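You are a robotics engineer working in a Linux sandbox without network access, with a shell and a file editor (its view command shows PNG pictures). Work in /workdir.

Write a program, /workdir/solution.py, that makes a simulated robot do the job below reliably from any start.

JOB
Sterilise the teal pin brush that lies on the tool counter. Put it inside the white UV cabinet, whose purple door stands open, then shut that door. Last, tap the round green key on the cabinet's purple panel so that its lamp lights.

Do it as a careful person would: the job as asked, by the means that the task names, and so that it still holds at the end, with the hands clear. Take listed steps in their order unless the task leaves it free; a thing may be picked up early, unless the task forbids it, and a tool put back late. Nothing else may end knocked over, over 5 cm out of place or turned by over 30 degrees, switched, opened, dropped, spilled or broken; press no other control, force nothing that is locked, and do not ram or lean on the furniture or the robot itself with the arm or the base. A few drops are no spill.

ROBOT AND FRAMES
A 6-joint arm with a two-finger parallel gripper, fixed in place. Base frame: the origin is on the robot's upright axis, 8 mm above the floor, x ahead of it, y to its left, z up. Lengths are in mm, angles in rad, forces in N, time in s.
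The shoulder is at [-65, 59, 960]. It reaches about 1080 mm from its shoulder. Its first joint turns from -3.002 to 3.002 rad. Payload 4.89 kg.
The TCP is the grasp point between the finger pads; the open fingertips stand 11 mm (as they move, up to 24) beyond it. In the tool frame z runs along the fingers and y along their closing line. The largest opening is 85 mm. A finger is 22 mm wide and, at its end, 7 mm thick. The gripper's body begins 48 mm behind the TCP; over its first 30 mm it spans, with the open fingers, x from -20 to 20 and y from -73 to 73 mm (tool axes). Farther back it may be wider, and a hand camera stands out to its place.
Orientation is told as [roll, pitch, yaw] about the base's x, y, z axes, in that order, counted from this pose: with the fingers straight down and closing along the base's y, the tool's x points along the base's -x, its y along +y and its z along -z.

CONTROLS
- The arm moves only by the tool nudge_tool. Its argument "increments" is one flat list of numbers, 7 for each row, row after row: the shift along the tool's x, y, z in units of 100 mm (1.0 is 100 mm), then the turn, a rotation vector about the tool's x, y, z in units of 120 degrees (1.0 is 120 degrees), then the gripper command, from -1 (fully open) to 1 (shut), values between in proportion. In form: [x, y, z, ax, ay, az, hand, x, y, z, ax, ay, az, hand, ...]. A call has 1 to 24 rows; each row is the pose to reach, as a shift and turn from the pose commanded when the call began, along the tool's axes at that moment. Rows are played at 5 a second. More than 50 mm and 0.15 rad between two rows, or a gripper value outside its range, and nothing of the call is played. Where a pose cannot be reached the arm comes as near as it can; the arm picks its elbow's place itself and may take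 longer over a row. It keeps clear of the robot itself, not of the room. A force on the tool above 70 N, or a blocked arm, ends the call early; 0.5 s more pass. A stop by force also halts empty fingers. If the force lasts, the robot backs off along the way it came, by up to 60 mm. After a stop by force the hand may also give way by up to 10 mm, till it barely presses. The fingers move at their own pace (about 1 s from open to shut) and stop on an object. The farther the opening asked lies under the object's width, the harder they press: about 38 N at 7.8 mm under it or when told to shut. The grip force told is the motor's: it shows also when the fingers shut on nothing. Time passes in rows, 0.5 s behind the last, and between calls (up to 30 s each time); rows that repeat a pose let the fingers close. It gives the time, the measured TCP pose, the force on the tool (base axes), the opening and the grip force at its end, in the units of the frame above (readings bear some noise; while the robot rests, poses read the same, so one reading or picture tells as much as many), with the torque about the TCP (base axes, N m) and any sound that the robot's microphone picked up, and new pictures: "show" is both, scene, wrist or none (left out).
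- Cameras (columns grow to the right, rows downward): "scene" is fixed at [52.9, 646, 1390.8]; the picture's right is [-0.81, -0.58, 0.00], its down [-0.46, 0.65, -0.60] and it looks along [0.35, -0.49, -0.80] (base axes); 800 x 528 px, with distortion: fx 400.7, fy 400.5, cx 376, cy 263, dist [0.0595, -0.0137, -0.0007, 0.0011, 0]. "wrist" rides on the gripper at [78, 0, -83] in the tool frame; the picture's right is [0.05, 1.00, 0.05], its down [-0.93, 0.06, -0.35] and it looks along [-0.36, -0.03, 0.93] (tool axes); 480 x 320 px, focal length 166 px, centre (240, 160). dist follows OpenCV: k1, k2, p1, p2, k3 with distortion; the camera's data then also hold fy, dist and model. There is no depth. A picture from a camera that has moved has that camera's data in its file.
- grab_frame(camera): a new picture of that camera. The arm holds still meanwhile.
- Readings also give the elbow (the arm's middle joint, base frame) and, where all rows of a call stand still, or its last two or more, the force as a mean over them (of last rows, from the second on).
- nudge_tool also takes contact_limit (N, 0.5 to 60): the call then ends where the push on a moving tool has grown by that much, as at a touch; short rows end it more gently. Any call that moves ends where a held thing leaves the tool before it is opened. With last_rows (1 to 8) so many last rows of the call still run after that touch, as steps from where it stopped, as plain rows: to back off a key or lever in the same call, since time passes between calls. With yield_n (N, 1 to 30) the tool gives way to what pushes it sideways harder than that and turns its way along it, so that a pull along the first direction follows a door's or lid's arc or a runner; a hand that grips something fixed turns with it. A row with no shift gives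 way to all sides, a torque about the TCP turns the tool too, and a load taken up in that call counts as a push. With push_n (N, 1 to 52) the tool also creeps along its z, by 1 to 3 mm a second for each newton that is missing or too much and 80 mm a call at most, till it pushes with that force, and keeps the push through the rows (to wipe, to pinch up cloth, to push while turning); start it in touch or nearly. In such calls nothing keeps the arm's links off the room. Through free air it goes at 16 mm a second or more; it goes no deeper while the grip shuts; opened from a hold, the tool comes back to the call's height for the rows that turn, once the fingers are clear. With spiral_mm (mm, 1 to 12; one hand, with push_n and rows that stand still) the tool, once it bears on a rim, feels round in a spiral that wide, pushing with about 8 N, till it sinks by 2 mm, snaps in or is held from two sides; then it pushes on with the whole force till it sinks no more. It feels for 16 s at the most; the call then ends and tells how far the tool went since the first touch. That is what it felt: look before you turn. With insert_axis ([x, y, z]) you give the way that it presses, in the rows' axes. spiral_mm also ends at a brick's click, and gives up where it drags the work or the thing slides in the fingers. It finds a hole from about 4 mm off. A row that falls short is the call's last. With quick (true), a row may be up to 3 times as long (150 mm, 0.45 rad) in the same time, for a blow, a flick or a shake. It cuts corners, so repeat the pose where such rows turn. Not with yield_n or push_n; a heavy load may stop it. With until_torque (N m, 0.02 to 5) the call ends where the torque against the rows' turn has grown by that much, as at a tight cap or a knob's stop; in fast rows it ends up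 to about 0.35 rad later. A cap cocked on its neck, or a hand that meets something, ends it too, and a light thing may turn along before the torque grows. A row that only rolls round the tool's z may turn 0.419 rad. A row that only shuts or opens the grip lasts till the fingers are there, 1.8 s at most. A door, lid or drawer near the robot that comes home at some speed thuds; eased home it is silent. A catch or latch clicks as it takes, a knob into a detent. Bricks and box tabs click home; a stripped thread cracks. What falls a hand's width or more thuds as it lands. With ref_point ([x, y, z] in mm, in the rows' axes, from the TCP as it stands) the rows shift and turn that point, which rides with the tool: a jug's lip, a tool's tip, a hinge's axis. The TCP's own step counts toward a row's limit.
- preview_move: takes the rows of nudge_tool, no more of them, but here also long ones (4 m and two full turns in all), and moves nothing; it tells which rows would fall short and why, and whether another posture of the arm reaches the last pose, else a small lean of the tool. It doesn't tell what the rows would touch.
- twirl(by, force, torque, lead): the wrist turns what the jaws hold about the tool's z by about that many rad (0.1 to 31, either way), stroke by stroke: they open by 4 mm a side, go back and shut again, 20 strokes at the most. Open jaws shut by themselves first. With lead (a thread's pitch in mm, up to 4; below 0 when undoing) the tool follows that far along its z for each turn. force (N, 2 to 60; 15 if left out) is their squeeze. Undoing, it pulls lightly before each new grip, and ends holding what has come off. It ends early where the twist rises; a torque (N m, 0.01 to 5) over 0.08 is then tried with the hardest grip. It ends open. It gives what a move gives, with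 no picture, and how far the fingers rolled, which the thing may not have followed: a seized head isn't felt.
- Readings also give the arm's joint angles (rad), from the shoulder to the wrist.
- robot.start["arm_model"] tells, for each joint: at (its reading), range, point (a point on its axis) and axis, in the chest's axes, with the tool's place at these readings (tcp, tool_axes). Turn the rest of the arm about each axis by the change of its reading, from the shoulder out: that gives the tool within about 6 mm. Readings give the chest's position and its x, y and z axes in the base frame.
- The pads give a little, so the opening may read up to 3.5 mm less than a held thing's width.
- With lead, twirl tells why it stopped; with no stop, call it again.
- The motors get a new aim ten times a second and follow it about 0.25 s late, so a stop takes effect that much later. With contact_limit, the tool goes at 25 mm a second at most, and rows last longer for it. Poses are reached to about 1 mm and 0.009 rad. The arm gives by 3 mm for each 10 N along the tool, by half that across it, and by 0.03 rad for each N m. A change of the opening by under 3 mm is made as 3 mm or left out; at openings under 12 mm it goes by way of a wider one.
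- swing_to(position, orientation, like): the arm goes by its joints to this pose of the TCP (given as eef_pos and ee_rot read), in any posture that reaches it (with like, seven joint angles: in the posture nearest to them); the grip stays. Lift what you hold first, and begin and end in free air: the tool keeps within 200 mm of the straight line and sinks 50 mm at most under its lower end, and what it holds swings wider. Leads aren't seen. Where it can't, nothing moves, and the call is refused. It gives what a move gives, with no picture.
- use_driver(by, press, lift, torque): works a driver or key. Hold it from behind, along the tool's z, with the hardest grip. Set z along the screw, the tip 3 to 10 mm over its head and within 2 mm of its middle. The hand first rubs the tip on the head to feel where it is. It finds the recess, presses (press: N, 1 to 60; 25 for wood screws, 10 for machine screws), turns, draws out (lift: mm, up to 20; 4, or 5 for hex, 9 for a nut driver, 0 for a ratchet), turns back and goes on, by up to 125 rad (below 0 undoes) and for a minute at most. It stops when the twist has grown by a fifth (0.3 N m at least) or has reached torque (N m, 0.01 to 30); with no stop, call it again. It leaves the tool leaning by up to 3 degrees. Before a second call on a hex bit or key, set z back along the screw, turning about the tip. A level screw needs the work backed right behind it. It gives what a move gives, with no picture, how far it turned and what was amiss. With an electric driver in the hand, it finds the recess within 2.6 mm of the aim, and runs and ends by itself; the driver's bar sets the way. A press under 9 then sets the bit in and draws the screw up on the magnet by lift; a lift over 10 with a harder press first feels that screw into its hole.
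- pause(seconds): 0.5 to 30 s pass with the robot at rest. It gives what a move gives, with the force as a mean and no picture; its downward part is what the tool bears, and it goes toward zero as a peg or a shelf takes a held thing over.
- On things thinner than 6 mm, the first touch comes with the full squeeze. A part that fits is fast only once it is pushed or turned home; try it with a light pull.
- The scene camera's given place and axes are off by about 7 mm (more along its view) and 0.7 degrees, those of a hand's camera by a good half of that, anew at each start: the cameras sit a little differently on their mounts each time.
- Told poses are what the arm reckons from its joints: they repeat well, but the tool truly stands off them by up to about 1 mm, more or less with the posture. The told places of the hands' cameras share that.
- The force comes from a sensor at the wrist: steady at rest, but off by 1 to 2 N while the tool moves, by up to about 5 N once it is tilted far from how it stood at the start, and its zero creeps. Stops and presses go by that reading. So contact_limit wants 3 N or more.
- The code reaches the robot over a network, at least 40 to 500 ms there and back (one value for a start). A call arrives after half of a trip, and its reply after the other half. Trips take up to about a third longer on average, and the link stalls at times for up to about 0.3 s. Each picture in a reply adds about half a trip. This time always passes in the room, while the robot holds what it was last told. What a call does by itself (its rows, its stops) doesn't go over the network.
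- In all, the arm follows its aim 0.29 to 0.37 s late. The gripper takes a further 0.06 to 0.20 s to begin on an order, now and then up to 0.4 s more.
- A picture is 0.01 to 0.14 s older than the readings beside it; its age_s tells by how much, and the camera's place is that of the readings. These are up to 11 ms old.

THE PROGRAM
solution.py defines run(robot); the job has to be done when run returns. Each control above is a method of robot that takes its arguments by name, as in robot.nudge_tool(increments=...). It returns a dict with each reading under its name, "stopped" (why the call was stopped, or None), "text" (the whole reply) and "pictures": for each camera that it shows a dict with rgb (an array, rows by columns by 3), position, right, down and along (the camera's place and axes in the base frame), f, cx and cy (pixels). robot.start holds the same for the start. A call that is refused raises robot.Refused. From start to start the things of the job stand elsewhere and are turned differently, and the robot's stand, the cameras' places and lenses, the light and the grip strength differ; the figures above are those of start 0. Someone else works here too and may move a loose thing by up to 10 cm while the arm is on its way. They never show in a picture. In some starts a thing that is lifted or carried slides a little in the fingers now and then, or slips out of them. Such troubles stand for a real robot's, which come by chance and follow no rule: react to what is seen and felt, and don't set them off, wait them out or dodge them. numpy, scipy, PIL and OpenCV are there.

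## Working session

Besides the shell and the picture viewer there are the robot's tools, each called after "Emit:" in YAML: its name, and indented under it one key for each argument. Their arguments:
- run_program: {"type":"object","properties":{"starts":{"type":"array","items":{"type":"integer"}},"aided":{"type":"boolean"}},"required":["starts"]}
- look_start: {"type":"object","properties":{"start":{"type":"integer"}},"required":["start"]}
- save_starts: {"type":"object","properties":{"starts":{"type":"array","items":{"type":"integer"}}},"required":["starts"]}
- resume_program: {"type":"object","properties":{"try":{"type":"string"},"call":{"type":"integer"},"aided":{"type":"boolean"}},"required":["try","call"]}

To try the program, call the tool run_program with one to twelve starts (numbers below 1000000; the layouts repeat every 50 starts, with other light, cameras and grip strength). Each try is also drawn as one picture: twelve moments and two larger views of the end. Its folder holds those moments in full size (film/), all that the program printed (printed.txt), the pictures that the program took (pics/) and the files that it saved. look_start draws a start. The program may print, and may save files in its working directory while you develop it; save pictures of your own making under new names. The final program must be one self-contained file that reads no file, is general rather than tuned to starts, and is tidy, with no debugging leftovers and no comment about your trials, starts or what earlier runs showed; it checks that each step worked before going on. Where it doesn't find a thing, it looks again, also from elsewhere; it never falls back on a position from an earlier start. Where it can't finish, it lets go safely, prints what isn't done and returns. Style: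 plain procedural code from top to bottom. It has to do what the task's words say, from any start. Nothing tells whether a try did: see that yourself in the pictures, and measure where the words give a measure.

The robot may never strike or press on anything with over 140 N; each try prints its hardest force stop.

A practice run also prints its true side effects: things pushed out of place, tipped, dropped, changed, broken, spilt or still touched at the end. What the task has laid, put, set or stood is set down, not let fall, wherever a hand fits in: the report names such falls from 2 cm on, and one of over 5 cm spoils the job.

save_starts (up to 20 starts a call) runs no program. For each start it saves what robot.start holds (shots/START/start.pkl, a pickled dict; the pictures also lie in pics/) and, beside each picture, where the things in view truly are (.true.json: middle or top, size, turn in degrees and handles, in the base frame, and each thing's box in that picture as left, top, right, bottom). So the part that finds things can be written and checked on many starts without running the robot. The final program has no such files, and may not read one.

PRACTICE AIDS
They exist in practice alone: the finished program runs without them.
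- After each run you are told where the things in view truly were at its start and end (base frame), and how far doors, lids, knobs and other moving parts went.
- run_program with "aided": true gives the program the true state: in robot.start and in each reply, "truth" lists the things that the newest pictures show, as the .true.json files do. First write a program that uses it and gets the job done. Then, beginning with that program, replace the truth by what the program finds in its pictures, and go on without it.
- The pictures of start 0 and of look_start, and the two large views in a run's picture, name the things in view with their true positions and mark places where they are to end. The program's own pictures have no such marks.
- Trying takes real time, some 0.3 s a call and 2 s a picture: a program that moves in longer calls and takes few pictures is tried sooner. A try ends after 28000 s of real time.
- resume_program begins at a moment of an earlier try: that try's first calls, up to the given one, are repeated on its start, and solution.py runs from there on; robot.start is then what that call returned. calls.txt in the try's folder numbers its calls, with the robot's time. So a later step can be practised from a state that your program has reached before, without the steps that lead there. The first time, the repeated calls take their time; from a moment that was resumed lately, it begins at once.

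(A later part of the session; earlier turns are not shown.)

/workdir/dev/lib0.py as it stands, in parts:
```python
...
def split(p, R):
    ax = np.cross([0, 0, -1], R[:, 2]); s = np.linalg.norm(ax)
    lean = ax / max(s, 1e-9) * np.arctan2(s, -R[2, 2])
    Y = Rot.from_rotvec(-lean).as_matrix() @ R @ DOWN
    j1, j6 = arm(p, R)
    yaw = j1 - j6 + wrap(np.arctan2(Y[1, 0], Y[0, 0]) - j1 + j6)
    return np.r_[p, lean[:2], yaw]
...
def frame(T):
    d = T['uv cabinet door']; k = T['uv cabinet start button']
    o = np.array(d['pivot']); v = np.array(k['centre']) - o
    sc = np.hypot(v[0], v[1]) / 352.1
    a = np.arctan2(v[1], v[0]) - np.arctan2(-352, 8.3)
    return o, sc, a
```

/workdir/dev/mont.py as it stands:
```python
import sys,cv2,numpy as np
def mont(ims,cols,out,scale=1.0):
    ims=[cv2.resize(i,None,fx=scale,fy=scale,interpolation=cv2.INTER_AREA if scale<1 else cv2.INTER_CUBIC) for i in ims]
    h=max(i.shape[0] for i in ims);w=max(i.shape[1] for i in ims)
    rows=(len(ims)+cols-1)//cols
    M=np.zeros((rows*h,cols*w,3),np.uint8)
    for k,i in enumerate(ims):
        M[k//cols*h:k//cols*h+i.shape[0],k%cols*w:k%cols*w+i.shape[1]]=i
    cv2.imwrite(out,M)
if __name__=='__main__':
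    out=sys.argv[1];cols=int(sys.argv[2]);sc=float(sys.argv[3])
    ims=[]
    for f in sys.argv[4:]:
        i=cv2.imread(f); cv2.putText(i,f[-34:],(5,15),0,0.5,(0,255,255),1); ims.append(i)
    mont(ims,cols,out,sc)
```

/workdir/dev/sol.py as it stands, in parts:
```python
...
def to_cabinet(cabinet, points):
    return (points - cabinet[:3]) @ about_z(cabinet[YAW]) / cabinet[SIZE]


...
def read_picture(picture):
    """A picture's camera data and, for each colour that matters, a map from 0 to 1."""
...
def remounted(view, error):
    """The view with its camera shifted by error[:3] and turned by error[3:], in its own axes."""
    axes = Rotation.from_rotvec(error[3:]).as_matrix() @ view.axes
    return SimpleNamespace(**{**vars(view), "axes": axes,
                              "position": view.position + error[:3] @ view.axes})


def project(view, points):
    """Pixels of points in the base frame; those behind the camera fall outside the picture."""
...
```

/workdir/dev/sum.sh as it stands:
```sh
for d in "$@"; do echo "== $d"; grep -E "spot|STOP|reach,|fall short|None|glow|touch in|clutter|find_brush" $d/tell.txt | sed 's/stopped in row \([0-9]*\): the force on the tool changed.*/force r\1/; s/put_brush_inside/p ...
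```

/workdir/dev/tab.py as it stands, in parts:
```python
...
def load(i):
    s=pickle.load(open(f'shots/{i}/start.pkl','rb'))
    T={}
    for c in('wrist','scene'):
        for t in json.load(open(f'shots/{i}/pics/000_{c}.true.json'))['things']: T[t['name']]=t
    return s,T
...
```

```bash
cd /workdir && grep -v PIC runs/012_start79/tell.txt | cut -c1-170; sh dev/sum.sh runs/012_start{14,161,66,85}; grep -v PIC runs/012_start179/tell.txt | sed 's/stopped in row \([0-9]*\): the force on the tool changed.*/force r\1/' | grep -v "every row" | cut -c1-170 | sed -n '11,200p'
```

```text
    spot_cabinet [ 407.1 -605.6  759.9] yaw -48.0 size 0.960 door 0.0 0.2s
2 t6 measure_cabinet>fly_over [ 115.9 -616.8 1289.8] miss 1 F1 w 85.1 
    spot_cabinet [ 390.6 -520.2  916.8] yaw -44.0 size 0.960 door 110.0 0.2s
4 t8 look>travel [-130.4 -219.7  345.5] miss 1 F1 w 85.1 
6 t10 measure_cabinet>look_twice [-132.3 -267.   345.5] miss 0 F0 w 85.1 
    spot_cabinet [ 405.7 -535.8  919.2] yaw -48.0 size 0.960 door 110.0 0.2s
8 t13 look>travel [-159.6 -299.7  329.5] miss 1 F1 w 85.1 
10 t15 measure_cabinet>look_twice [-116.7 -314.3  329.5] miss 1 F1 w 85.1 
12 t21 look>travel [-150.2 -169.4  319.9] miss 1 F0 w 85.1 
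14 t24 look>travel [-109.5 -200.   229.5] miss 1 F2 w 85.1 
    fit_cabinet ('[ 408.2 -506.2  921.9] yaw -45.7 size 1.016 door 98.5', '[ 3.5 -0.5 -2.6][0.4 0.2 0.3]') 0.4s
    find_clutter 35 right 35 0.1s
    find_clutter 54 right 31 0.1s
16 t27 look>travel [-130.3 -220.6  344.4] miss 1 F1 w 85.1 
    fit_cabinet ('[ 407.7 -505.5  921.9] yaw -45.5 size 1.016 door 98.4', '[0. 0. 0.][0. 0. 0.]') 0.1s
    find_brush [-147.3 -103.1   -4.4] h -44 score 0.94 0.1s
    choose None 0.2s
== runs/012_start14
spot [ 393.2 -673.6 927.7] yaw -88.0 door 100.0|spot [ 378.1 -702.4 908.3] yaw -88.0 door 105.0|spot [ 376.5 -704.9 902.5] yaw -88.0 door 115.0|find_clutter 0 right 0|find_clutter 0 right 0|br [-191.4 -190.6 -4.4] h 21 score 0.70|choose None|br [-190. -190.7 -4.4] h 22 score 0.93|25 t39 pbi>take_brush [-206.5 -197.2 18.3] miss 10 F1 w 43.9 STOP force r7|29 t50 pbi>let_go [-139.7 -151.8 22.4] miss 28 F2 w 21.2 STOP force r6|br [-120.4 -151.8 -4.4] h 1 score 0.91|br [-114.6 -152. -4.4] h 1 score 0.81|40 t67 pbi>take_brush [-180.3 -152.8 19.7] miss 11 F4 w 44.8 STOP force r6|44 t84 pbi>let_go [ 57.5 -151.6 34. ] miss 28 F4 w 21.6 STOP force r5|br [ 119.6 -150.4 5.8] h 1 score 0.69|br [ 119.3 -151. 5.8] h 1 score 0.78|58 t125 shut_door>push_door [ -9.5 -234.5 193.6] miss 12 F1 w 0.0 STOP heard: click force r9|door_glow 30.315535|71 t142 light_lamp>tap_key [ -39.5 -351.3 66.7] miss 8 F4 w 0.0 a touch in row 11; it went on from row 14 heard: click|door_glow 100.46648|
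== runs/012_start161
spot [ 374.5 -721.9 659. ] yaw -92.0 door 110.0|spot [ 441.7 -687.5 796.2] yaw -88.0 door 115.0|spot [ 438.9 -702.5 812.1] yaw -92.0 door 105.0|find_clutter 0 right 0|find_clutter 1 right 0|br [-150.7 -189.9 -4.4] h 89 score 0.84|br [-150.7 -189.7 -4.4] h 89 score 0.91|25 t37 pbi>take_brush [-150.9 -207.5 19.2] miss 9 F1 w 44.3 STOP force r7|28 t47 pbi [-139.3 -151.3 36.6] miss 5 F1 w 19.9 STOP force r21|29 t48 pbi>let_go [-139.6 -151.5 36.7] miss 35 F2 w 19.9 STOP force r3|br [-120. -153.8 -4.4] h -0 score 0.86|br [-117.2 -152. -4.4] h -0 score 0.82|40 t63 pbi>take_brush [-182.8 -152.1 21.3] miss 11 F2 w 44.3 STOP force r6|44 t80 pbi>let_go [ 57. -152.8 36.4] miss 28 F1 w 19.9 STOP force r6|br [ 121.6 -154.6 5.8] h -0 score 0.63|br [ 119.1 -154. 5.8] h -1 score 0.70|58 t116 shut_door>push_door [ -10.4 -234.4 193.6] miss 12 F1 w 0.0 STOP heard: click force r9|door_glow 35.09165|69 t131 light_lamp>tap_key [ -44.7 -350.8 69.4] miss 10 F1 w 0.0 a touch in row 11; it went on from row 14 heard: click|door_glow 100.71388|
== runs/012_start66
spot [ 535.9 -583.5 991.9] yaw -92.0 door 105.0|spot [ 535.7 -625.1 953.5] yaw -92.0 door 110.0|spot [ 532.8 -631.4 947. ] yaw -92.0 door 110.0|find_clutter 15 right 0|find_clutter 2 right 0|br [-134.7 -246. -4.4] h -53 score 0.86|br [-131.5 -157.7 -4.4] h -52 score 0.77|br [-130.3 -161.7 -4.4] h -51 score 0.83|br [-131.1 -160.3 -4.4] h -52 score 0.88|32 t55 pbi>take_brush [-142.5 -146.2 17.6] miss 10 F1 w 43.9 STOP force r6|36 t65 pbi>let_go [-139.8 -151.7 21.7] miss 28 F1 w 22.1 STOP force r6|br [-120.6 -152.9 -4.4] h 1 score 0.88|br [-120.5 -152.7 -4.4] h 0 score 0.81|47 t84 pbi>take_brush [-186.5 -152.9 19.2] miss 12 F2 w 44.4 STOP force r6|51 t103 pbi>let_go [ 57.2 -150.7 36.8] miss 32 F2 w 22.3 STOP force r5|br [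 122.7 -150.9 5.8] h 1 score 0.71|br [ 123.6 -151.2 5.8] h 1 score 0.72|65 t149 shut_door>push_door [ -8.5 -235. 193.6] miss 11 F1 w 0.0 STOP heard: click force r11|door_glow 25.530811|76 t167 light_lamp>tap_key [ -37.4 -352.1 67.2] miss 8 F2 w 0.0 a touch in row 11; it went on from row 14 heard: click|door_glow 75.863686|
== runs/012_start85
spot None|spot None|spot None|spot [656.9 465.4 933.1] yaw 0.0 door 65.0|spot [658.7 466.6 928.9] yaw 0.0 door 115.0|spot [655. 467.4 934.2] yaw 0.0 door 110.0|find_clutter 0 right 0|find_clutter 0 right 0|br [-211. -166.6 -4.4] h 141 score 0.87|br [-208.9 -164.8 -4.4] h 141 score 0.90|28 t40 pbi>take_brush [-193.9 -175.1 15.4] miss 7 F1 w 43.5 STOP force r7|33 t55 pbi>let_go [-140.3 -152. 28.3] miss 35 F2 w 20.0 STOP force r2|br [-130.3 -153.8 -4.4] h 0 score 0.89|br [-133.5 -149.7 -4.4] h 2 score 0.79|44 t71 pbi>take_brush [-199.6 -151.9 16.5] miss 8 F1 w 44.0 STOP force r7|48 t88 pbi>let_go [ 57.3 -152.8 31.4] miss 30 F1 w 22.0 STOP force r5|br [ 126.3 -155.1 5.8] h -1 score 0.61|br [ 127.6 -153.8 5.8] h -1 score 0.73|62 t131 shut_door>push_door [ -8.1 -234.3 193.6] miss 10 F2 w 0.0 STOP heard: click force r11|door_glow 26.754944|73 t146 light_lamp>tap_key [ -37.7 -351.3 67.9] miss 7 F1 w 0.0 a touch in row 12; it went on from row 14 heard: click|door_glow 87.43103|
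    fit_cabinet ('[ 409.8 -506.7  922.1] yaw -46.0 size 1.018 door 98.4', '[-1.2 -2.  -8.8][-0.2 -0.2 -0.1]') 0.4s
    find_clutter 18 right 0 0.1s
    find_clutter 26 right 1 0.1s
16 t22 look>travel [-130.4 -220.8  344.4] miss 1 F0 w 85.3 
    fit_cabinet ('[ 409.6 -506.2  922.1] yaw -45.9 size 1.018 door 98.2', '[0. 0. 0.][ 0.  0. -0.]') 0.1s
    find_brush [-147.4 -103.7   -4.4] h -45 score 0.96 0.1s
    choose [[-152.0, -0.17], [-66.0, 0.0, 0.66, 0.0]] room 13 0.1s
    choose None 0.0s
    choose [[-18.0, 0.0, 0.0, 0.0]] room 13 0.0s
20 t25 put_brush_inside>travel [-159.1  -91.1  101.5] miss 1 F1 w 44.3 
21 t28 put_brush_inside [-160.1  -90.6   61.2] miss 1 F1 w 44.3 
    find_brush [-111.4 -180.7   -4.4] h -48 score 0.67 0.0s
23 t30 look>travel [-130.7 -221.5  345. ] miss 2 F1 w 85.3 
    fit_cabinet ('[ 410.  -506.4  922.1] yaw -46.0 size 1.018 door 98.3', '[0. 0. 0.][0. 0. 0.]') 0.1s
    find_brush [-106.3 -190.    -4.4] h -43 score 0.95 0.1s
    choose [[-152.0, -0.17], [-66.0, 0.0, 0.66, 0.0]] room 13 0.1s
    choose None 0.0s
    choose [[-18.0, 0.0, 0.0, 0.0]] room 13 0.0s
27 t33 put_brush_inside>travel [-118.9 -178.6   99.5] miss 2 F0 w 44.3 
28 t35 put_brush_inside [-119.6 -177.2   61.6] miss 0 F0 w 44.3 
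    find_brush [-106.  -190.7   -4.4] h -43 score 0.96 0.0s
30 t37 put_brush_inside>take_brush [-118.8 -178.6   30.2] miss 0 F0 w 44.3 
31 t39 put_brush_inside>take_brush [-118.6 -178.8   18.8] miss 11 F1 w 44.3 STOP force r7
32 t40 put_brush_inside>take_brush [-119.6 -178.1   22.8] miss 1 F1 w 44.3 
33 t42 take_brush>set_fingers [-119.6 -178.1   22.8] miss 0 F1 w 21.2 
34 t48 put_brush_inside [-137.8 -125.2   29.9] miss 1 F0 w 21.2 
35 t49 put_brush_inside>let_go [-137.8 -125.4   23.3] miss 28 F1 w 21.2 STOP force r5
36 t51 let_go>set_fingers [-137.8 -125.4   23.3] miss 0 F1 w 44.1 
37 t53 put_brush_inside>let_go [-137.2 -125.5  102.2] miss 1 F1 w 44.1 
38 t55 look>travel [-128.6 -219.8  344.5] miss 2 F1 w 84.8 
    fit_cabinet ('[ 409.4 -506.   922.1] yaw -45.9 size 1.018 door 98.4', '[0. 0. 0.][0. 0. 0.]') 0.1s
    find_brush [-120.3 -128.5   -4.4] h -11 score 0.97 0.1s
    choose [[-152.0, -0.17], [-66.0, 0.0, 0.66, 0.0]] room 12 0.1s
    choose [[-66.0, 0.0, 0.66, 0.0]] room 12 0.0s
42 t58 put_brush_inside>travel [-184.4 -114.8  101.2] miss 2 F2 w 44.7 
43 t60 put_brush_inside [-185.6 -116.8   61.2] miss 1 F2 w 44.7 
    find_brush [-114.7 -130.4   -4.4] h -11 score 0.84 0.0s
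45 t62 put_brush_inside>take_brush [-180.  -118.2   30.3] miss 1 F2 w 44.7 
46 t64 put_brush_inside>take_brush [-179.5 -118.6   20.9] miss 13 F2 w 44.7 STOP force r6
47 t65 put_brush_inside>take_brush [-179.4 -118.1   24.7] miss 1 F2 w 44.7 
48 t67 take_brush>set_fingers [-179.4 -118.1   25.1] miss 0 F2 w 21.6 
49 t72 put_brush_inside [-102.6 -131.5   47.6] miss 167 F3 w 16.0 STOP stopped in row 10: the held thing left the tool; the commanded pose is now the measured one
50 t74 put_brush_inside>let_go [-102.3 -131.5   47.1] miss 35 F3 w 16.0 STOP force r3
51 t76 let_go>set_fingers [-102.3 -131.5   47.1] miss 0 F3 w 44.3 
52 t78 put_brush_inside>let_go [-119.2 -128.   125.5] miss 1 F2 w 44.3 
53 t80 look>travel [-130.  -219.4  345.2] miss 1 F1 w 85.3 
    fit_cabinet ('[ 409.7 -506.3  922.1] yaw -45.9 size 1.018 door 98.3', '[0. 0. 0.][0. 0. 0.]') 0.1s
    find_brush [ -50.5 -139.4   -1.8] h -8 score 0.98 0.1s
55 t82 look>travel [ -70.3 -150.9  129.8] miss 1 F1 w 85.3 
    find_brush [ -48.9 -139.9   -1.7] h -9 score 0.94 0.0s
    choose [[-152.0, -0.17], [-66.0, 0.0, 0.66, 0.0]] room 13 0.1s
    choose [[-66.0, 0.0, 0.66, 0.0]] room 16 0.0s
59 t84 put_brush_inside>travel [-123.4 -128.5  103.5] miss 1 F2 w 44.1 
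60 t86 put_brush_inside [-119.2 -128.6   64. ] miss 0 F1 w 44.1 
    find_brush [-143.  -125.5   -4.4] h 169 score 0.51 0.0s
62 t88 look>travel [-130.3 -220.8  343.9] miss 1 F1 w 84.8 
    fit_cabinet ('[ 409.8 -506.3  922.1] yaw -45.9 size 1.018 door 98.3', '[0. 0. 0.][0. 0. 0.]') 0.1s
    find_brush [ -50.6 -139.8   -1.8] h -9 score 0.98 0.1s
64 t90 look>travel [ -69.7 -150.9  130.3] miss 1 F1 w 84.8 
    find_brush [ -48.8 -140.6   -1.7] h -9 score 0.94 0.0s
    choose [[-152.0, -0.17], [-66.0, 0.0, 0.66, 0.0]] room 13 0.1s
    choose [[-66.0, 0.0, 0.66, 0.0]] room 16 0.0s
68 t92 put_brush_inside>travel [-123.4 -128.5  103.2] miss 1 F2 w 44.7 
69 t94 put_brush_inside [-118.8 -130.6   64.1] miss 1 F2 w 44.7 
    find_brush [-142.9 -126.1   -4.4] h 170 score 0.51 0.0s
71 t97 look>travel [-130.8 -220.   345. ] miss 1 F1 w 84.8 
    fit_cabinet ('[ 409.6 -506.1  922.1] yaw -45.9 size 1.018 door 98.3', '[-0. -0. -0.][0. 0. 0.]') 0.1s
    find_brush [ -50.6 -139.6   -1.8] h -9 score 0.99 0.1s
73 t99 look>travel [ -69.9 -150.4  130.2] miss 0 F1 w 84.8 
    find_brush [ -49.  -141.    -1.7] h -10 score 0.94 0.0s
    choose [[-152.0, -0.17], [-66.0, 0.0, 0.66, 0.0]] room 13 0.1s
    choose [[-66.0, 0.0, 0.66, 0.0]] room 16 0.0s
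77 t101 put_brush_inside>travel [-123.4 -127.9  103.2] miss 0 F3 w 44.7 
78 t103 put_brush_inside [-119.2 -128.3   64.2] miss 1 F2 w 44.7 
    find_brush [ -35.8 -144.2   -0.7] h -10 score 0.66 0.0s
80 t105 put_brush_inside>take_brush [-100.6 -132.4   33.4] miss 0 F2 w 44.7 
81 t107 put_brush_inside>take_brush [-100.6 -132.8   20.9] miss 9 F2 w 44.7 STOP force r7
82 t108 put_brush_inside>take_brush [-100.8 -132.9   25. ] miss 0 F2 w 44.7 
83 t111 take_brush>set_fingers [-100.8 -132.9   25.1] miss 0 F2 w 21.6 
84 t119 put_brush_inside [  58.9 -159.4   37.9] miss 1 F2 w 21.6 
85 t121 put_brush_inside>let_go [  58.5 -159.2   35.1] miss 32 F2 w 21.6 STOP force r4
86 t123 let_go>set_fingers [  58.5 -159.2   35.1] miss 0 F2 w 44.3 
87 t125 put_brush_inside>let_go [ -49.1 -141.   113. ] miss 1 F2 w 44.3 
88 t127 look>travel [-130.2 -219.3  345.1] miss 1 F1 w 85.3 
    fit_cabinet ('[ 409.7 -506.   922.1] yaw -45.9 size 1.018 door 98.3', '[-0. -0.  0.][0. 0. 0.]') 0.1s
    find_brush [ 109.4 -168.5    5.8] h -9 score 0.85 0.1s
90 t129 look>travel [ -69.8 -150.   130.2] miss 0 F1 w 85.3 
    find_brush [ 109.3 -169.3    5.8] h -9 score 0.83 0.0s
    choose [[-152.0, -0.17], [-66.0, 0.0, 0.66, 0.0]] room 13 0.1s
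    choose [[-66.0, 0.0, 0.66, 0.0]] room 16 0.0s
94 t131 put_brush_inside>travel [ -59.2 -142.7  110.8] miss 1 F2 w 44.1 
95 t134 put_brush_inside [  -8.5 -150.4   71.5] miss 1 F2 w 44.1 
    find_brush [ 112.1 -169.9    5.8] h -9 score 0.71 0.0s
97 t138 put_brush_inside>take_brush [  47.3 -159.7   40.5] miss 1 F2 w 44.1 
98 t139 put_brush_inside>take_brush [  47.2 -160.4   31. ] miss 13 F2 w 44.1 STOP force r6
99 t140 put_brush_inside>take_brush [  46.3 -159.7   35. ] miss 1 F2 w 44.1 
100 t143 take_brush>set_fingers [  46.2 -159.7   35. ] miss 0 F2 w 21.6 
101 t145 put_brush_inside [  58.9 -159.9   41.5] miss 1 F3 w 21.6 
102 t146 put_brush_inside>let_go [  58.7 -159.8   34.8] miss 28 F2 w 21.6 STOP force r5
103 t148 let_go>set_fingers [  58.7 -159.9   34.8] miss 0 F2 w 44.1 
104 t150 put_brush_inside>let_go [ -48.8 -141.6  113.7] miss 0 F2 w 44.1 
105 t153 look>travel [-129.7 -219.7  344.7] miss 1 F1 w 84.8 
    fit_cabinet ('[ 409.7 -506.3  922.1] yaw -45.9 size 1.018 door 98.3', '[-0. -0. -0.][0. 0. 0.]') 0.1s
    find_brush [ 122.3 -170.     5.8] h -9 score 0.80 0.1s
107 t155 look>travel [ -69.9 -149.8  130.3] miss 0 F1 w 84.8 
    find_brush [ 122.9 -171.     5.8] h -9 score 0.79 0.0s
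109 t157 look>travel [-130.3 -220.7  345.2] miss 1 F1 w 84.8 
    fit_cabinet ('[ 410.  -506.2  922.1] yaw -45.9 size 1.018 door 98.3', '[-0.  0. -0.][0. 0. 0.]') 0.1s
    choose [235, 0.0] room 12 0.0s
112 t160 push_door>travel [-228.7   63.8  248.8] miss 1 F1 w 43.7 
113 t162 push_door>set_fingers [-228.4   63.5  248.7] miss 0 F1 w 0.0 
114 t165 shut_door>push_door [-228.    64.   193.8] miss 0 F1 w 0.0 
115 t182 shut_door>push_door [ -28.  -233.7  194.3] miss 1 F1 w 0.0 
116 t185 shut_door>push_door [  -8.9 -235.   194. ] miss 11 F1 w 0.0 STOP heard: click force r11
117 t186 shut_door>push_door [ -30.  -234.5  253.3] miss 1 F1 w 0.0 
118 t187 look>travel [-131.1 -219.1  345. ] miss 1 F1 w 85.3 
    fit_cabinet ('[ 412.9 -508.7  922.1] yaw -46.2 size 1.018 door 0.2', '[ 0. -0. -0.][ 0.  0. -0.]') 0.1s
120 t188 look>travel [-129.6 -220.9  344.2] miss 1 F1 w 85.3 
    door_glow 29.601706 0.0s
    choose [1.05, -0.52, -1.05] room 8 0.2s
126 t193 tap_key>travel [ -56.8 -353.2   88.6] miss 2 F4 w 44.7 
127 t195 tap_key>set_fingers [ -56.8 -352.4   88.4] miss 1 F3 w 0.0 
128 t197 light_lamp>tap_key [ -32.2 -353.1   68.5] miss 0 F4 w 0.0 
129 t202 light_lamp>tap_key [ -30.2 -352.7   68.7] miss 0 F3 w 0.0  heard: click
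130 t202 light_lamp>tap_key [ -55.5 -353.2   88. ] miss 1 F4 w 0.0 
131 t206 look>travel [-130.3 -217.5  343.7] miss 3 F1 w 85.3 
    door_glow 92.73846 0.0s
```

```bash
cd /workdir && cat > dev/runlog.py <<'E'
import pickle,glob,json,cv2,numpy as np
def pics(d):
    S=pickle.load(open(d+'/state.pkl','rb'));F=[f for f in sorted(glob.glob(d+'/pics/*.png')) if '/000_' not in f]
    assert len(S)==len(F),(d,len(S),len(F))
    for s,f in zip(S,F):
        s['pic']=json.load(open(f[:-3]+'json'));s['pic']['rgb']=cv2.imread(f)[:,:,::-1].copy();s['file']=f
    return S
def true_cab(d):
    from geo import load,frame
    s,T=load(int(d.split('start')[1])%50);o,R,sc,a=frame(T);return np.r_[o,a,sc,np.radians(T['uv cabinet door']['now'])]
E
cat > dev/t7.py <<'E'
import sys
from sol import *
from runlog import *
from mont import mont
ims=[]
for d in sys.argv[1:]:
    S=pics(d);L=[s for s in S if s['who'].startswith('overlook')][0];cab=L['cabinet'];print(d,S[-1]['pic']['f'])
    for s in [s for s in S if s['who'].startswith('look_twice')]:
        im=s['pic']['rgb'][:,:,::-1].copy();v=remounted(read_picture(s['pic']),L['mount'])
        for p in project(v,L['clutter']): cv2.circle(im,tuple(p.round().astype(int).tolist()),1,(0,0,255),-1)
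        ims.append(im)
    im=np.zeros((320,480,3),np.uint8);P=to_cabinet(cab,L['clutter'])
    for x,y,z in P[np.argsort(P[:,2])]: cv2.circle(im,(int(200-y/2),int(10-x/2)),2,(int(255-z*.8),128,int(z*.8)),-1)
    cv2.rectangle(im,(200,0),(400,4),(255,255,255));cv2.circle(im,(200+187,10+113),15,(255,255,255));ims+=[im,im*0]
    print(P[P[:,1]<0].round().astype(int).tolist())
mont(ims,3,'dev/m1.png',1)
E
python3 dev/t7.py runs/012_start79 runs/012_start179
```

```text
runs/012_start79 174.7
[[-222, -383, 195], [-222, -383, 209], [-203, -383, 195], [-213, -373, 167], [-213, -373, 195], [-213, -373, 209], [-222, -363, 181], [-222, -363, 195], [-222, -363, 209], [-232, -354, 126], [-232, -354, 181], [-232, -354, 195], [-232, -354, 209], [-242, -344, 71], [-242, -344, 126], [-203, -363, 181], [-203, -363, 195], [-213, -353, 85], [-213, -353, 140], [-213, -353, 181], [-213, -353, 195], [-223, -344, 71], [-223, -344, 85], [-223, -344, 126], [-223, -344, 140], [-223, -344, 181], [-233, -334, 71], [-233, -334, 85], [-233, -334, 126], [-233, -334, 140], [-203, -344, 85], [-203, -344, 140], [-203, -344, 154], [-213, -334, 85], [-213, -334, 140], [-232, -412, 57], [-222, -402, 140], [-202, -402, 57], [-202, -402, 71], [-212, -392, 140], [-212, -392, 181], [-222, -383, 181], [-222, -383, 195], [-203, -383, 57], [-203, -383, 167], [-203, -383, 181], [-213, -373, 167], [-213, -373, 181], [-213, -373, 195], [-232, -354, 140], [-242, -344, 140], [-252, -334, 278], [-262, -325, 278], [-193, -373, 57], [-203, -363, 181], [-213, -353, 181], [-213, -353, 195], [-223, -344, 140], [-332, -180, 223], [-312, -179, 223], [-322, -170, 223], [-313, -160, 209], [-313, -160, 223], [-323, -150, 209], [-332, -141, 195], [-323, -131, 195]]
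runs/012_start179 171.7
[[-251, -336, 291]]
```

View /workdir/dev/m1.png

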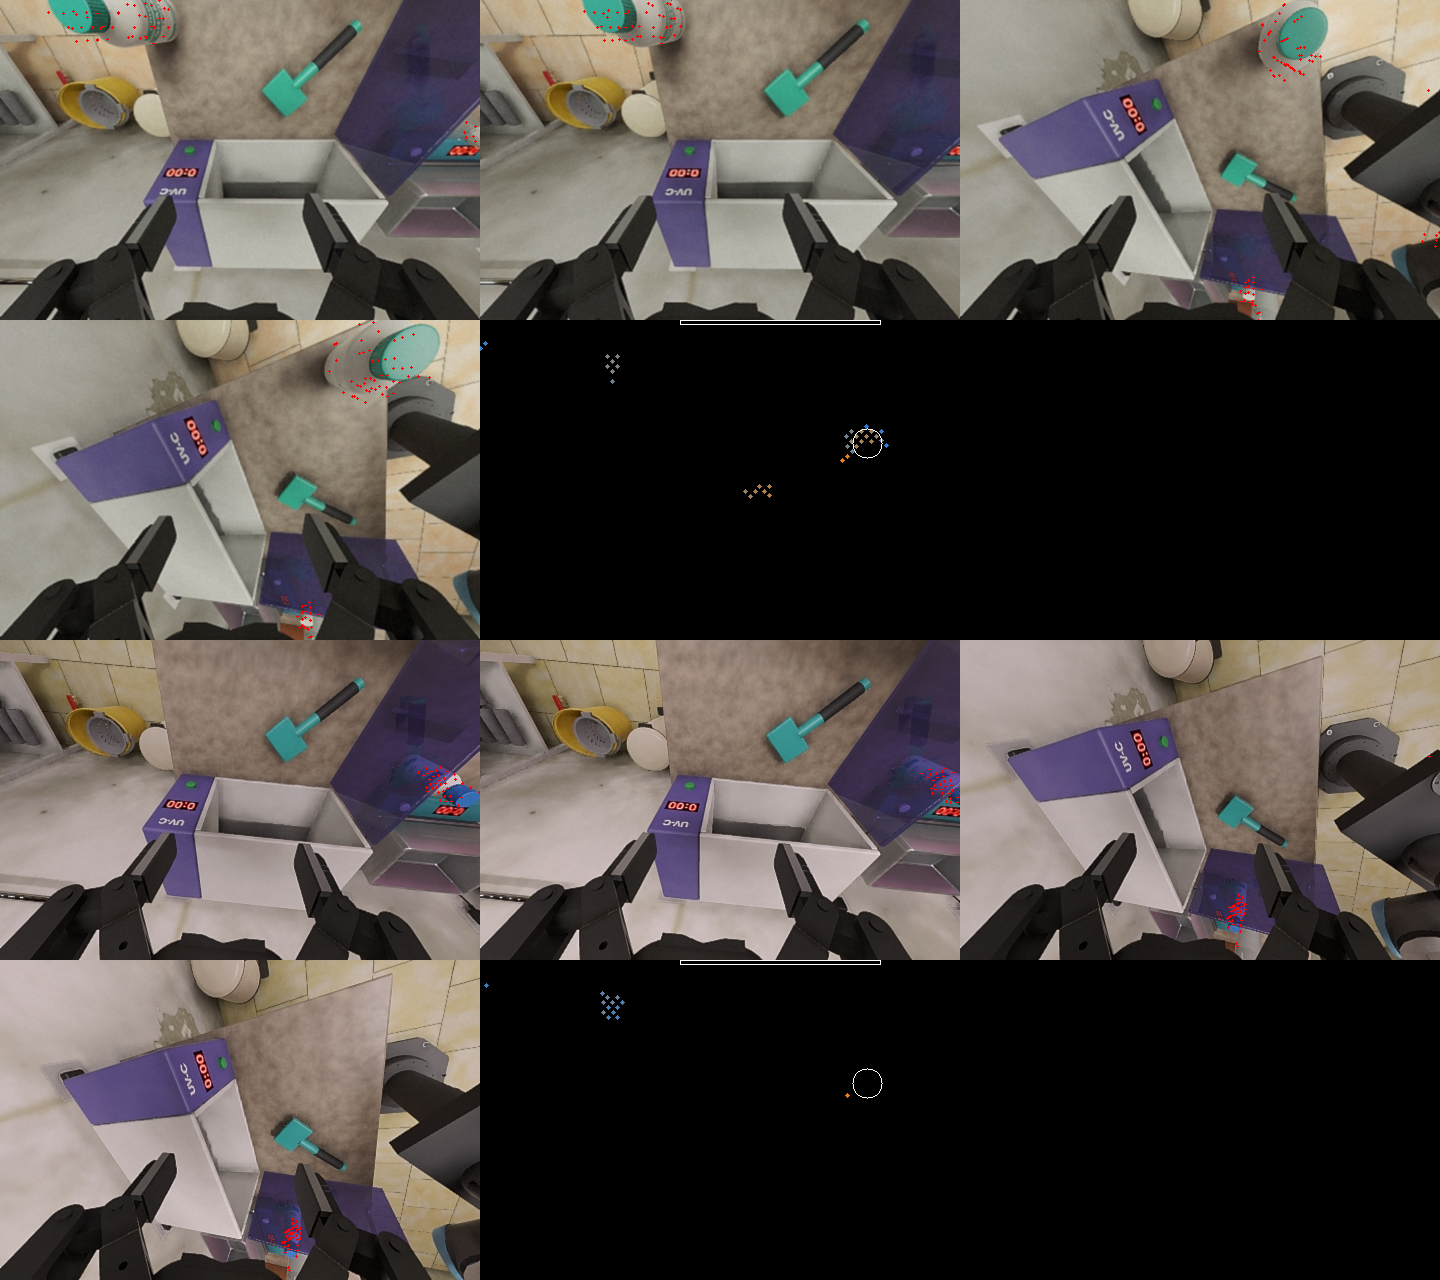

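```bash
cd /workdir && wc -l src/*.py && cat src/a_head.py src/b_geo.py src/c_see.py
```

```text
   55 src/a_head.py
   32 src/b_geo.py
  191 src/c_see.py
  103 src/d_brush.py
  206 src/e_arm.py
  324 src/f_job.py
  911 total
"""Put the pin brush into the UV cabinet, shut its door and tap the green key.

Lengths are in mm and angles in rad. The cabinet's frame has its origin at the foot of the door's
hinge, x into the cabinet, y to the left and z up. Shapes are given in that frame at nominal size;
the actual size and place are measured in the pictures.
"""
from itertools import product
from types import SimpleNamespace

import cv2
import numpy as np
from scipy import ndimage
from scipy.optimize import least_squares
from scipy.spatial.distance import cdist
from scipy.spatial.transform import Rotation

DEG = np.pi / 180
UP = np.array([0.0, 0.0, 1.0])
FINGERS_DOWN = np.diag([-1.0, 1.0, -1.0])

# The robot: where its first two axes meet, and the mast on its stand with the mast's head.
ARM_ROOT = np.array([60.0, 0.0, 960.0])
MAST = np.array([-85.0, -180.0])
MAST_HEAD = np.array([-35.0, -180.0, 1545.0])

# A cabinet's place is the vector [x, y, z, yaw, size, door angle].
YAW, SIZE, DOOR = 3, 4, 5

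# The cabinet's shape; a box is its lowest and its highest corner, the door's as when shut.
FRONT, BACK, LEFT, RIGHT = 13.3, 246.0, -8.0, -296.0
COUNTER, FLOOR, TOP = -4.4, 5.8, 201.0
COUNTER_EDGE = -300.0
KEY = np.array([3.7, -352.0, 57.3])
PANEL = np.array([[15.0, -396.5, -2.2], [258.5, -307.2, 199.3]])
LEAF = np.array([[2.6, -302.7, 0.3], [9.8, -0.7, 198.0]])
HANDLE = np.array([[-44.0, -274.0, 35.0], [0.0, -258.0, 165.0]])
WALLS = np.array([[[FRONT, -398, COUNTER], [260, RIGHT, TOP]],
                  [[FRONT, LEFT, COUNTER], [260, 2, TOP]],
                  [[FRONT, RIGHT, TOP - 10], [260, LEFT, TOP]],
                  [[BACK, RIGHT, COUNTER], [260, LEFT, TOP]]])

# Gripper openings, and the room that is wanted round the arm.
OPEN, AJAR, SHUT = 85, 44, 0
AMPLE = 12

# The height at which the hand crosses the work before it has been measured.
HIGH_UP = 1290.0

# Vantages for the hand camera in the cabinet's frame: the TCP, its yaw and its tilt.
FROM_AFAR = [-210, -220, 345], 0, 18 * DEG
OVERVIEW = [-130, -220, 345], 0, 10 * DEG
FROM_RIGHT = [-160, -300, 330], 75 * DEG, 15 * DEG
FROM_LEFT = [-150, -170, 320], -75 * DEG, 15 * DEG
FROM_FRONT = [-110, -200, 230], -15 * DEG, 45 * DEG
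INTO_CABINET = [-70, -150, 130], 0, 25 * DEG


class Unfinished(Exception):
    """The job cannot go on."""


# ---------------------------------------------------------------- frames

def wrap(angle):
    return (angle + np.pi) % (2 * np.pi) - np.pi


def about_z(angle):
    c, s = np.cos(angle), np.sin(angle)
    return np.array([[c, -s, 0.0], [s, c, 0.0], [0.0, 0.0, 1.0]])


def grid(xs, ys, zs):
    return np.array(list(product(xs, ys, zs)), float)


def to_base(cabinet, points):
    return cabinet[:3] + cabinet[SIZE] * np.asarray(points, float) @ about_z(cabinet[YAW]).T


def to_cabinet(cabinet, points):
    return (points - cabinet[:3]) @ about_z(cabinet[YAW]) / cabinet[SIZE]


def swung(points, angle):
    """Where points of the shut door are once it stands open by that angle."""
    return np.asarray(points, float) @ about_z(angle)


# ---------------------------------------------------------------- pictures

def read_picture(picture):
    """A picture's camera data and, for each colour that matters, a map from 0 to 1."""
    rgb = cv2.GaussianBlur(np.asarray(picture["rgb"], np.float32), (0, 0), 0.7)
    light = rgb.min(axis=2)
    white = np.median(rgb[light >= np.percentile(light, 70)], axis=0) + 1
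    red, green, blue = np.moveaxis(rgb * 170 / white + 10, 2, 0)

    def ramp(value, low, high):
        return np.clip((value - low) / (high - low), 0, 1)

    over_red, over_blue = np.log(green / red), np.log(green / blue)
    return SimpleNamespace(
        rgb=rgb,
        position=np.array(picture["position"], float),
        axes=np.array([picture["right"], picture["down"], picture["along"]], float),
        focus=np.array([picture["f"], picture.get("fy", picture["f"])]),
        centre=np.array([picture["cx"], picture["cy"]]) - 0.5,
        dist=np.array(picture.get("dist", np.zeros(5)), float),
        blueness=blue - green,
        purple=ramp(-over_blue, 0.15, 0.35) * ramp(-over_red, -0.25, -0.05),
        teal=ramp(over_red, 0.2, 0.6) * ramp(over_red - 2 * np.abs(over_blue), -0.1, 0.1),
        green=ramp(over_red, 0.15, 0.5) * ramp(over_blue, 0.1, 0.3),
        red=ramp(np.log(red / np.maximum(green, blue)), 0.2, 0.5),
        dark=ramp(-np.maximum(red, green), -105, -65))


def remounted(view, error):
    """The view with its camera shifted by error[:3] and turned by error[3:], in its own axes."""
    axes = Rotation.from_rotvec(error[3:]).as_matrix() @ view.axes
    return SimpleNamespace(**{**vars(view), "axes": axes,
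                              "position": view.position + error[:3] @ view.axes})


def project(view, points):
    """Pixels of points in the base frame; those behind the camera fall outside the picture."""
    local = (points - view.position) @ view.axes.T
    depth = np.maximum(local[..., 2], 1.0)
    x, y = local[..., 0] / depth, local[..., 1] / depth
    k1, k2, p1, p2, k3 = view.dist
    r2 = np.minimum(x * x + y * y, 2.5)
    radial = 1 + r2 * (k1 + r2 * (k2 + r2 * k3))
    bent = np.stack([x * radial + 2 * p1 * x * y + p2 * (r2 + 2 * x * x),
                     y * radial + 2 * p2 * x * y + p1 * (r2 + 2 * y * y)], axis=-1)
    return bent * view.focus + view.centre


def ray(view, pixel):
    bent = ((pixel - view.centre) / view.focus).reshape(1, 1, 2)
    way = np.append(cv2.undistortPoints(bent, np.eye(3), view.dist), 1) @ view.axes
    return way / np.linalg.norm(way)


def at_height(view, pixel, height):
    way = ray(view, pixel)
    return view.position + way * (height - view.position[2]) / min(way[2], -1e-3)


def sample(image, pixels, outside=0.0):
    return ndimage.map_coordinates(image, [pixels[..., 1], pixels[..., 0]], order=1, cval=outside)


def share(view, colour, points):
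    """How much of that colour the view shows at the points, as a mean over the last axis."""
    return sample(colour, project(view, points)).mean(axis=-1)


def blobs(colour, least_area):
    """The middles of a colour's patches, the largest first."""
    _, _, stats, middles = cv2.connectedComponentsWithStats((colour > 0.5).astype(np.uint8))
    areas = stats[1:, cv2.CC_STAT_AREA]
    return [middles[1 + i] for i in np.argsort(-areas) if areas[i] >= least_area]


# ---------------------------------------------------------------- finding the cabinet

def spot_cabinet(view, otherwise=None):
    """The cabinet's rough place, if the view shows it.

    Each green patch amid purple is tried as the key, at all distances and headings. One view cannot
    tell the size, so a middling one is assumed.
    """
    front = grid([FRONT], [-390, -352, -314], [6, 30, 85, 105, 152, 194]) - KEY
    top = grid([30, 85, 140, 195, 245], [-388, -316], [TOP]) - KEY
    digits = grid([FRONT], np.linspace(-378, -326, 7), [120, 128, 136]) - KEY
    around = np.vstack([grid([40, 130, 220], [-294, -200], [TOP]),
                        grid([285], [-380, -324], [TOP]),
                        grid([-5], [-380, -324], [COUNTER])]) - KEY
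    leaf = grid([4], np.linspace(-290, -30, 6), [20, 100, 180])
    angles = np.arange(0, 116, 5) * DEG
    leaves = np.array([swung(leaf, angle) for angle in angles]) - KEY
    size = 0.96
    amid_purple = cv2.blur(view.purple, (31, 31))
    best, best_score = otherwise, 0.6
    for pixel in blobs(view.green, 4):
        if sample(amid_purple, pixel[None])[0] < 0.1:
            continue
        keys = view.position + np.geomspace(150, 2500, 110)[:, None] * ray(view, pixel)
        for yaw in np.arange(-180, 180, 4) * DEG:
            turn = size * about_z(yaw).T
            if (keys[0] - view.position) @ turn[0] <= 0:
                continue
            doors = share(view, view.purple, keys[:, None, None] + leaves @ turn)
            scores = (share(view, view.purple, keys[:, None] + front @ turn)
                      + share(view, view.purple, keys[:, None] + top @ turn)
                      + share(view, view.red, keys[:, None] + digits @ turn)
                      - share(view, view.purple, keys[:, None] + around @ turn)
                      + doors.max(axis=1) / 2) / 3.5
            i = scores.argmax()
            if scores[i] > best_score:
                best_score = scores[i]
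                best = np.r_[keys[i] - KEY @ turn, yaw, size, angles[doors[i].argmax()]]
    return best


def box_outline(box, eye, hidden_face=None):
    """Points on a box's outline as seen from eye, each with one further along and one inside."""
    faces = {(axis, side) for axis, side in product(range(3), range(2))
             if (eye[axis] - box[side, axis]) * (side - 0.5) > 0} - {hidden_face}
    marks = []
    for (axis, side), other, end in product(sorted(faces), range(3), range(2)):
        if other != axis and (other, end) not in faces:
            along = 3 - axis - other
            for place in np.arange(box[0, along] + 12, box[1, along] - 11, 11):
                point = np.zeros(3)
                point[[axis, other, along]] = box[side, axis], box[end, other], place
                marks.append([point, point + np.eye(3)[along],
                              point + np.eye(3)[other] * (0.5 - end)])
    return np.array(marks).reshape(-1, 3, 3)


def match_outline(view, cabinet, on_door, reach):
    """Seek the purple's edge within reach pixels of the outline of the door or the panel.

    Gives the outline's points that have such an edge, the edge's pixels and its normals.
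    """
    angle = cabinet[DOOR] * on_door
    eye = swung(to_cabinet(cabinet, view.position), -angle)
    marks = box_outline(LEAF, eye) if on_door else box_outline(PANEL, eye, hidden_face=(1, 1))
    pixels, further, inside = project(view, to_base(cabinet, swung(marks, angle))).swapaxes(0, 1)
    normals = (further - pixels)[:, ::-1] * [1, -1]
    normals *= np.sign(np.sum(normals * (pixels - inside), axis=1, keepdims=True))
    normals /= np.linalg.norm(normals, axis=1, keepdims=True) + 1e-9
    steps = np.arange(-reach, reach + 0.1, 0.2)
    lines = pixels[:, None] + steps[:, None] * normals[:, None]
    across = normals[:, None]
    fall = sample(view.blueness, lines - across) - sample(view.blueness, lines + across)
    fall *= ((sample(view.purple, lines - 2.5 * across) > 0.5)
             & (sample(view.purple, lines + 2.5 * across, outside=1.0) < 0.5))
    peak = fall.argmax(axis=1)
    good = (fall.max(axis=1) > 8) & (peak > 0) & (peak < len(steps) - 1)
    glare = 0.3 * normals[good]  # bright surroundings bleed over the darker purple
    return marks[good, 0], lines[good, peak[good]] + glare, normals[good]


def fit_cabinet(views, cabinet, leeway):
    """Fit the cabinet's place and the camera's mounting error to the purple edges and the key.

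    leeway tells how far each of these twelve numbers is expected to change. Gives both, or None
    twice where too little of the cabinet agrees with the fit.
    """
    first = np.r_[cabinet, np.zeros(6)]

    def misfit(change, matches):
        place, error = np.split(first + change * leeway, 2)
        moved = [remounted(view, error) for view in views]
        gaps = [0.3 * change]
        for i, on_door, points, pixels, normals in matches:
            seen = project(moved[i], to_base(place, swung(points, place[DOOR] * on_door)))
            gaps.append(np.sum((seen - pixels) * normals, axis=1) * (0.3 if on_door else 0.5))
        return np.concatenate(gaps)

    change = np.zeros(12)
    for reach in (14, 9, 5, 3, 3):
        place, error = np.split(first + change * leeway, 2)
        matches = []
        for i, view in enumerate(remounted(view, error) for view in views):
            matches += [(i, on_door, *match_outline(view, place, on_door, reach))
                        for on_door in (False, True)]
            middle = KEY + [5, 0, 0]
            matches += [(i, False, np.array([middle, middle]), pixel, 3 * np.eye(2))
                        for pixel in blobs(view.green, 8)
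                        if np.linalg.norm(pixel - project(view, to_base(place, middle))) < reach]
        fit = least_squares(misfit, change, loss="soft_l1", f_scale=0.4, args=(matches,))
        change = fit.x
    if np.sum(np.abs(fit.fun[12:]) < 0.6) < 45 * len(views):
        return None, None
    return np.split(first + change * leeway, 2)
```

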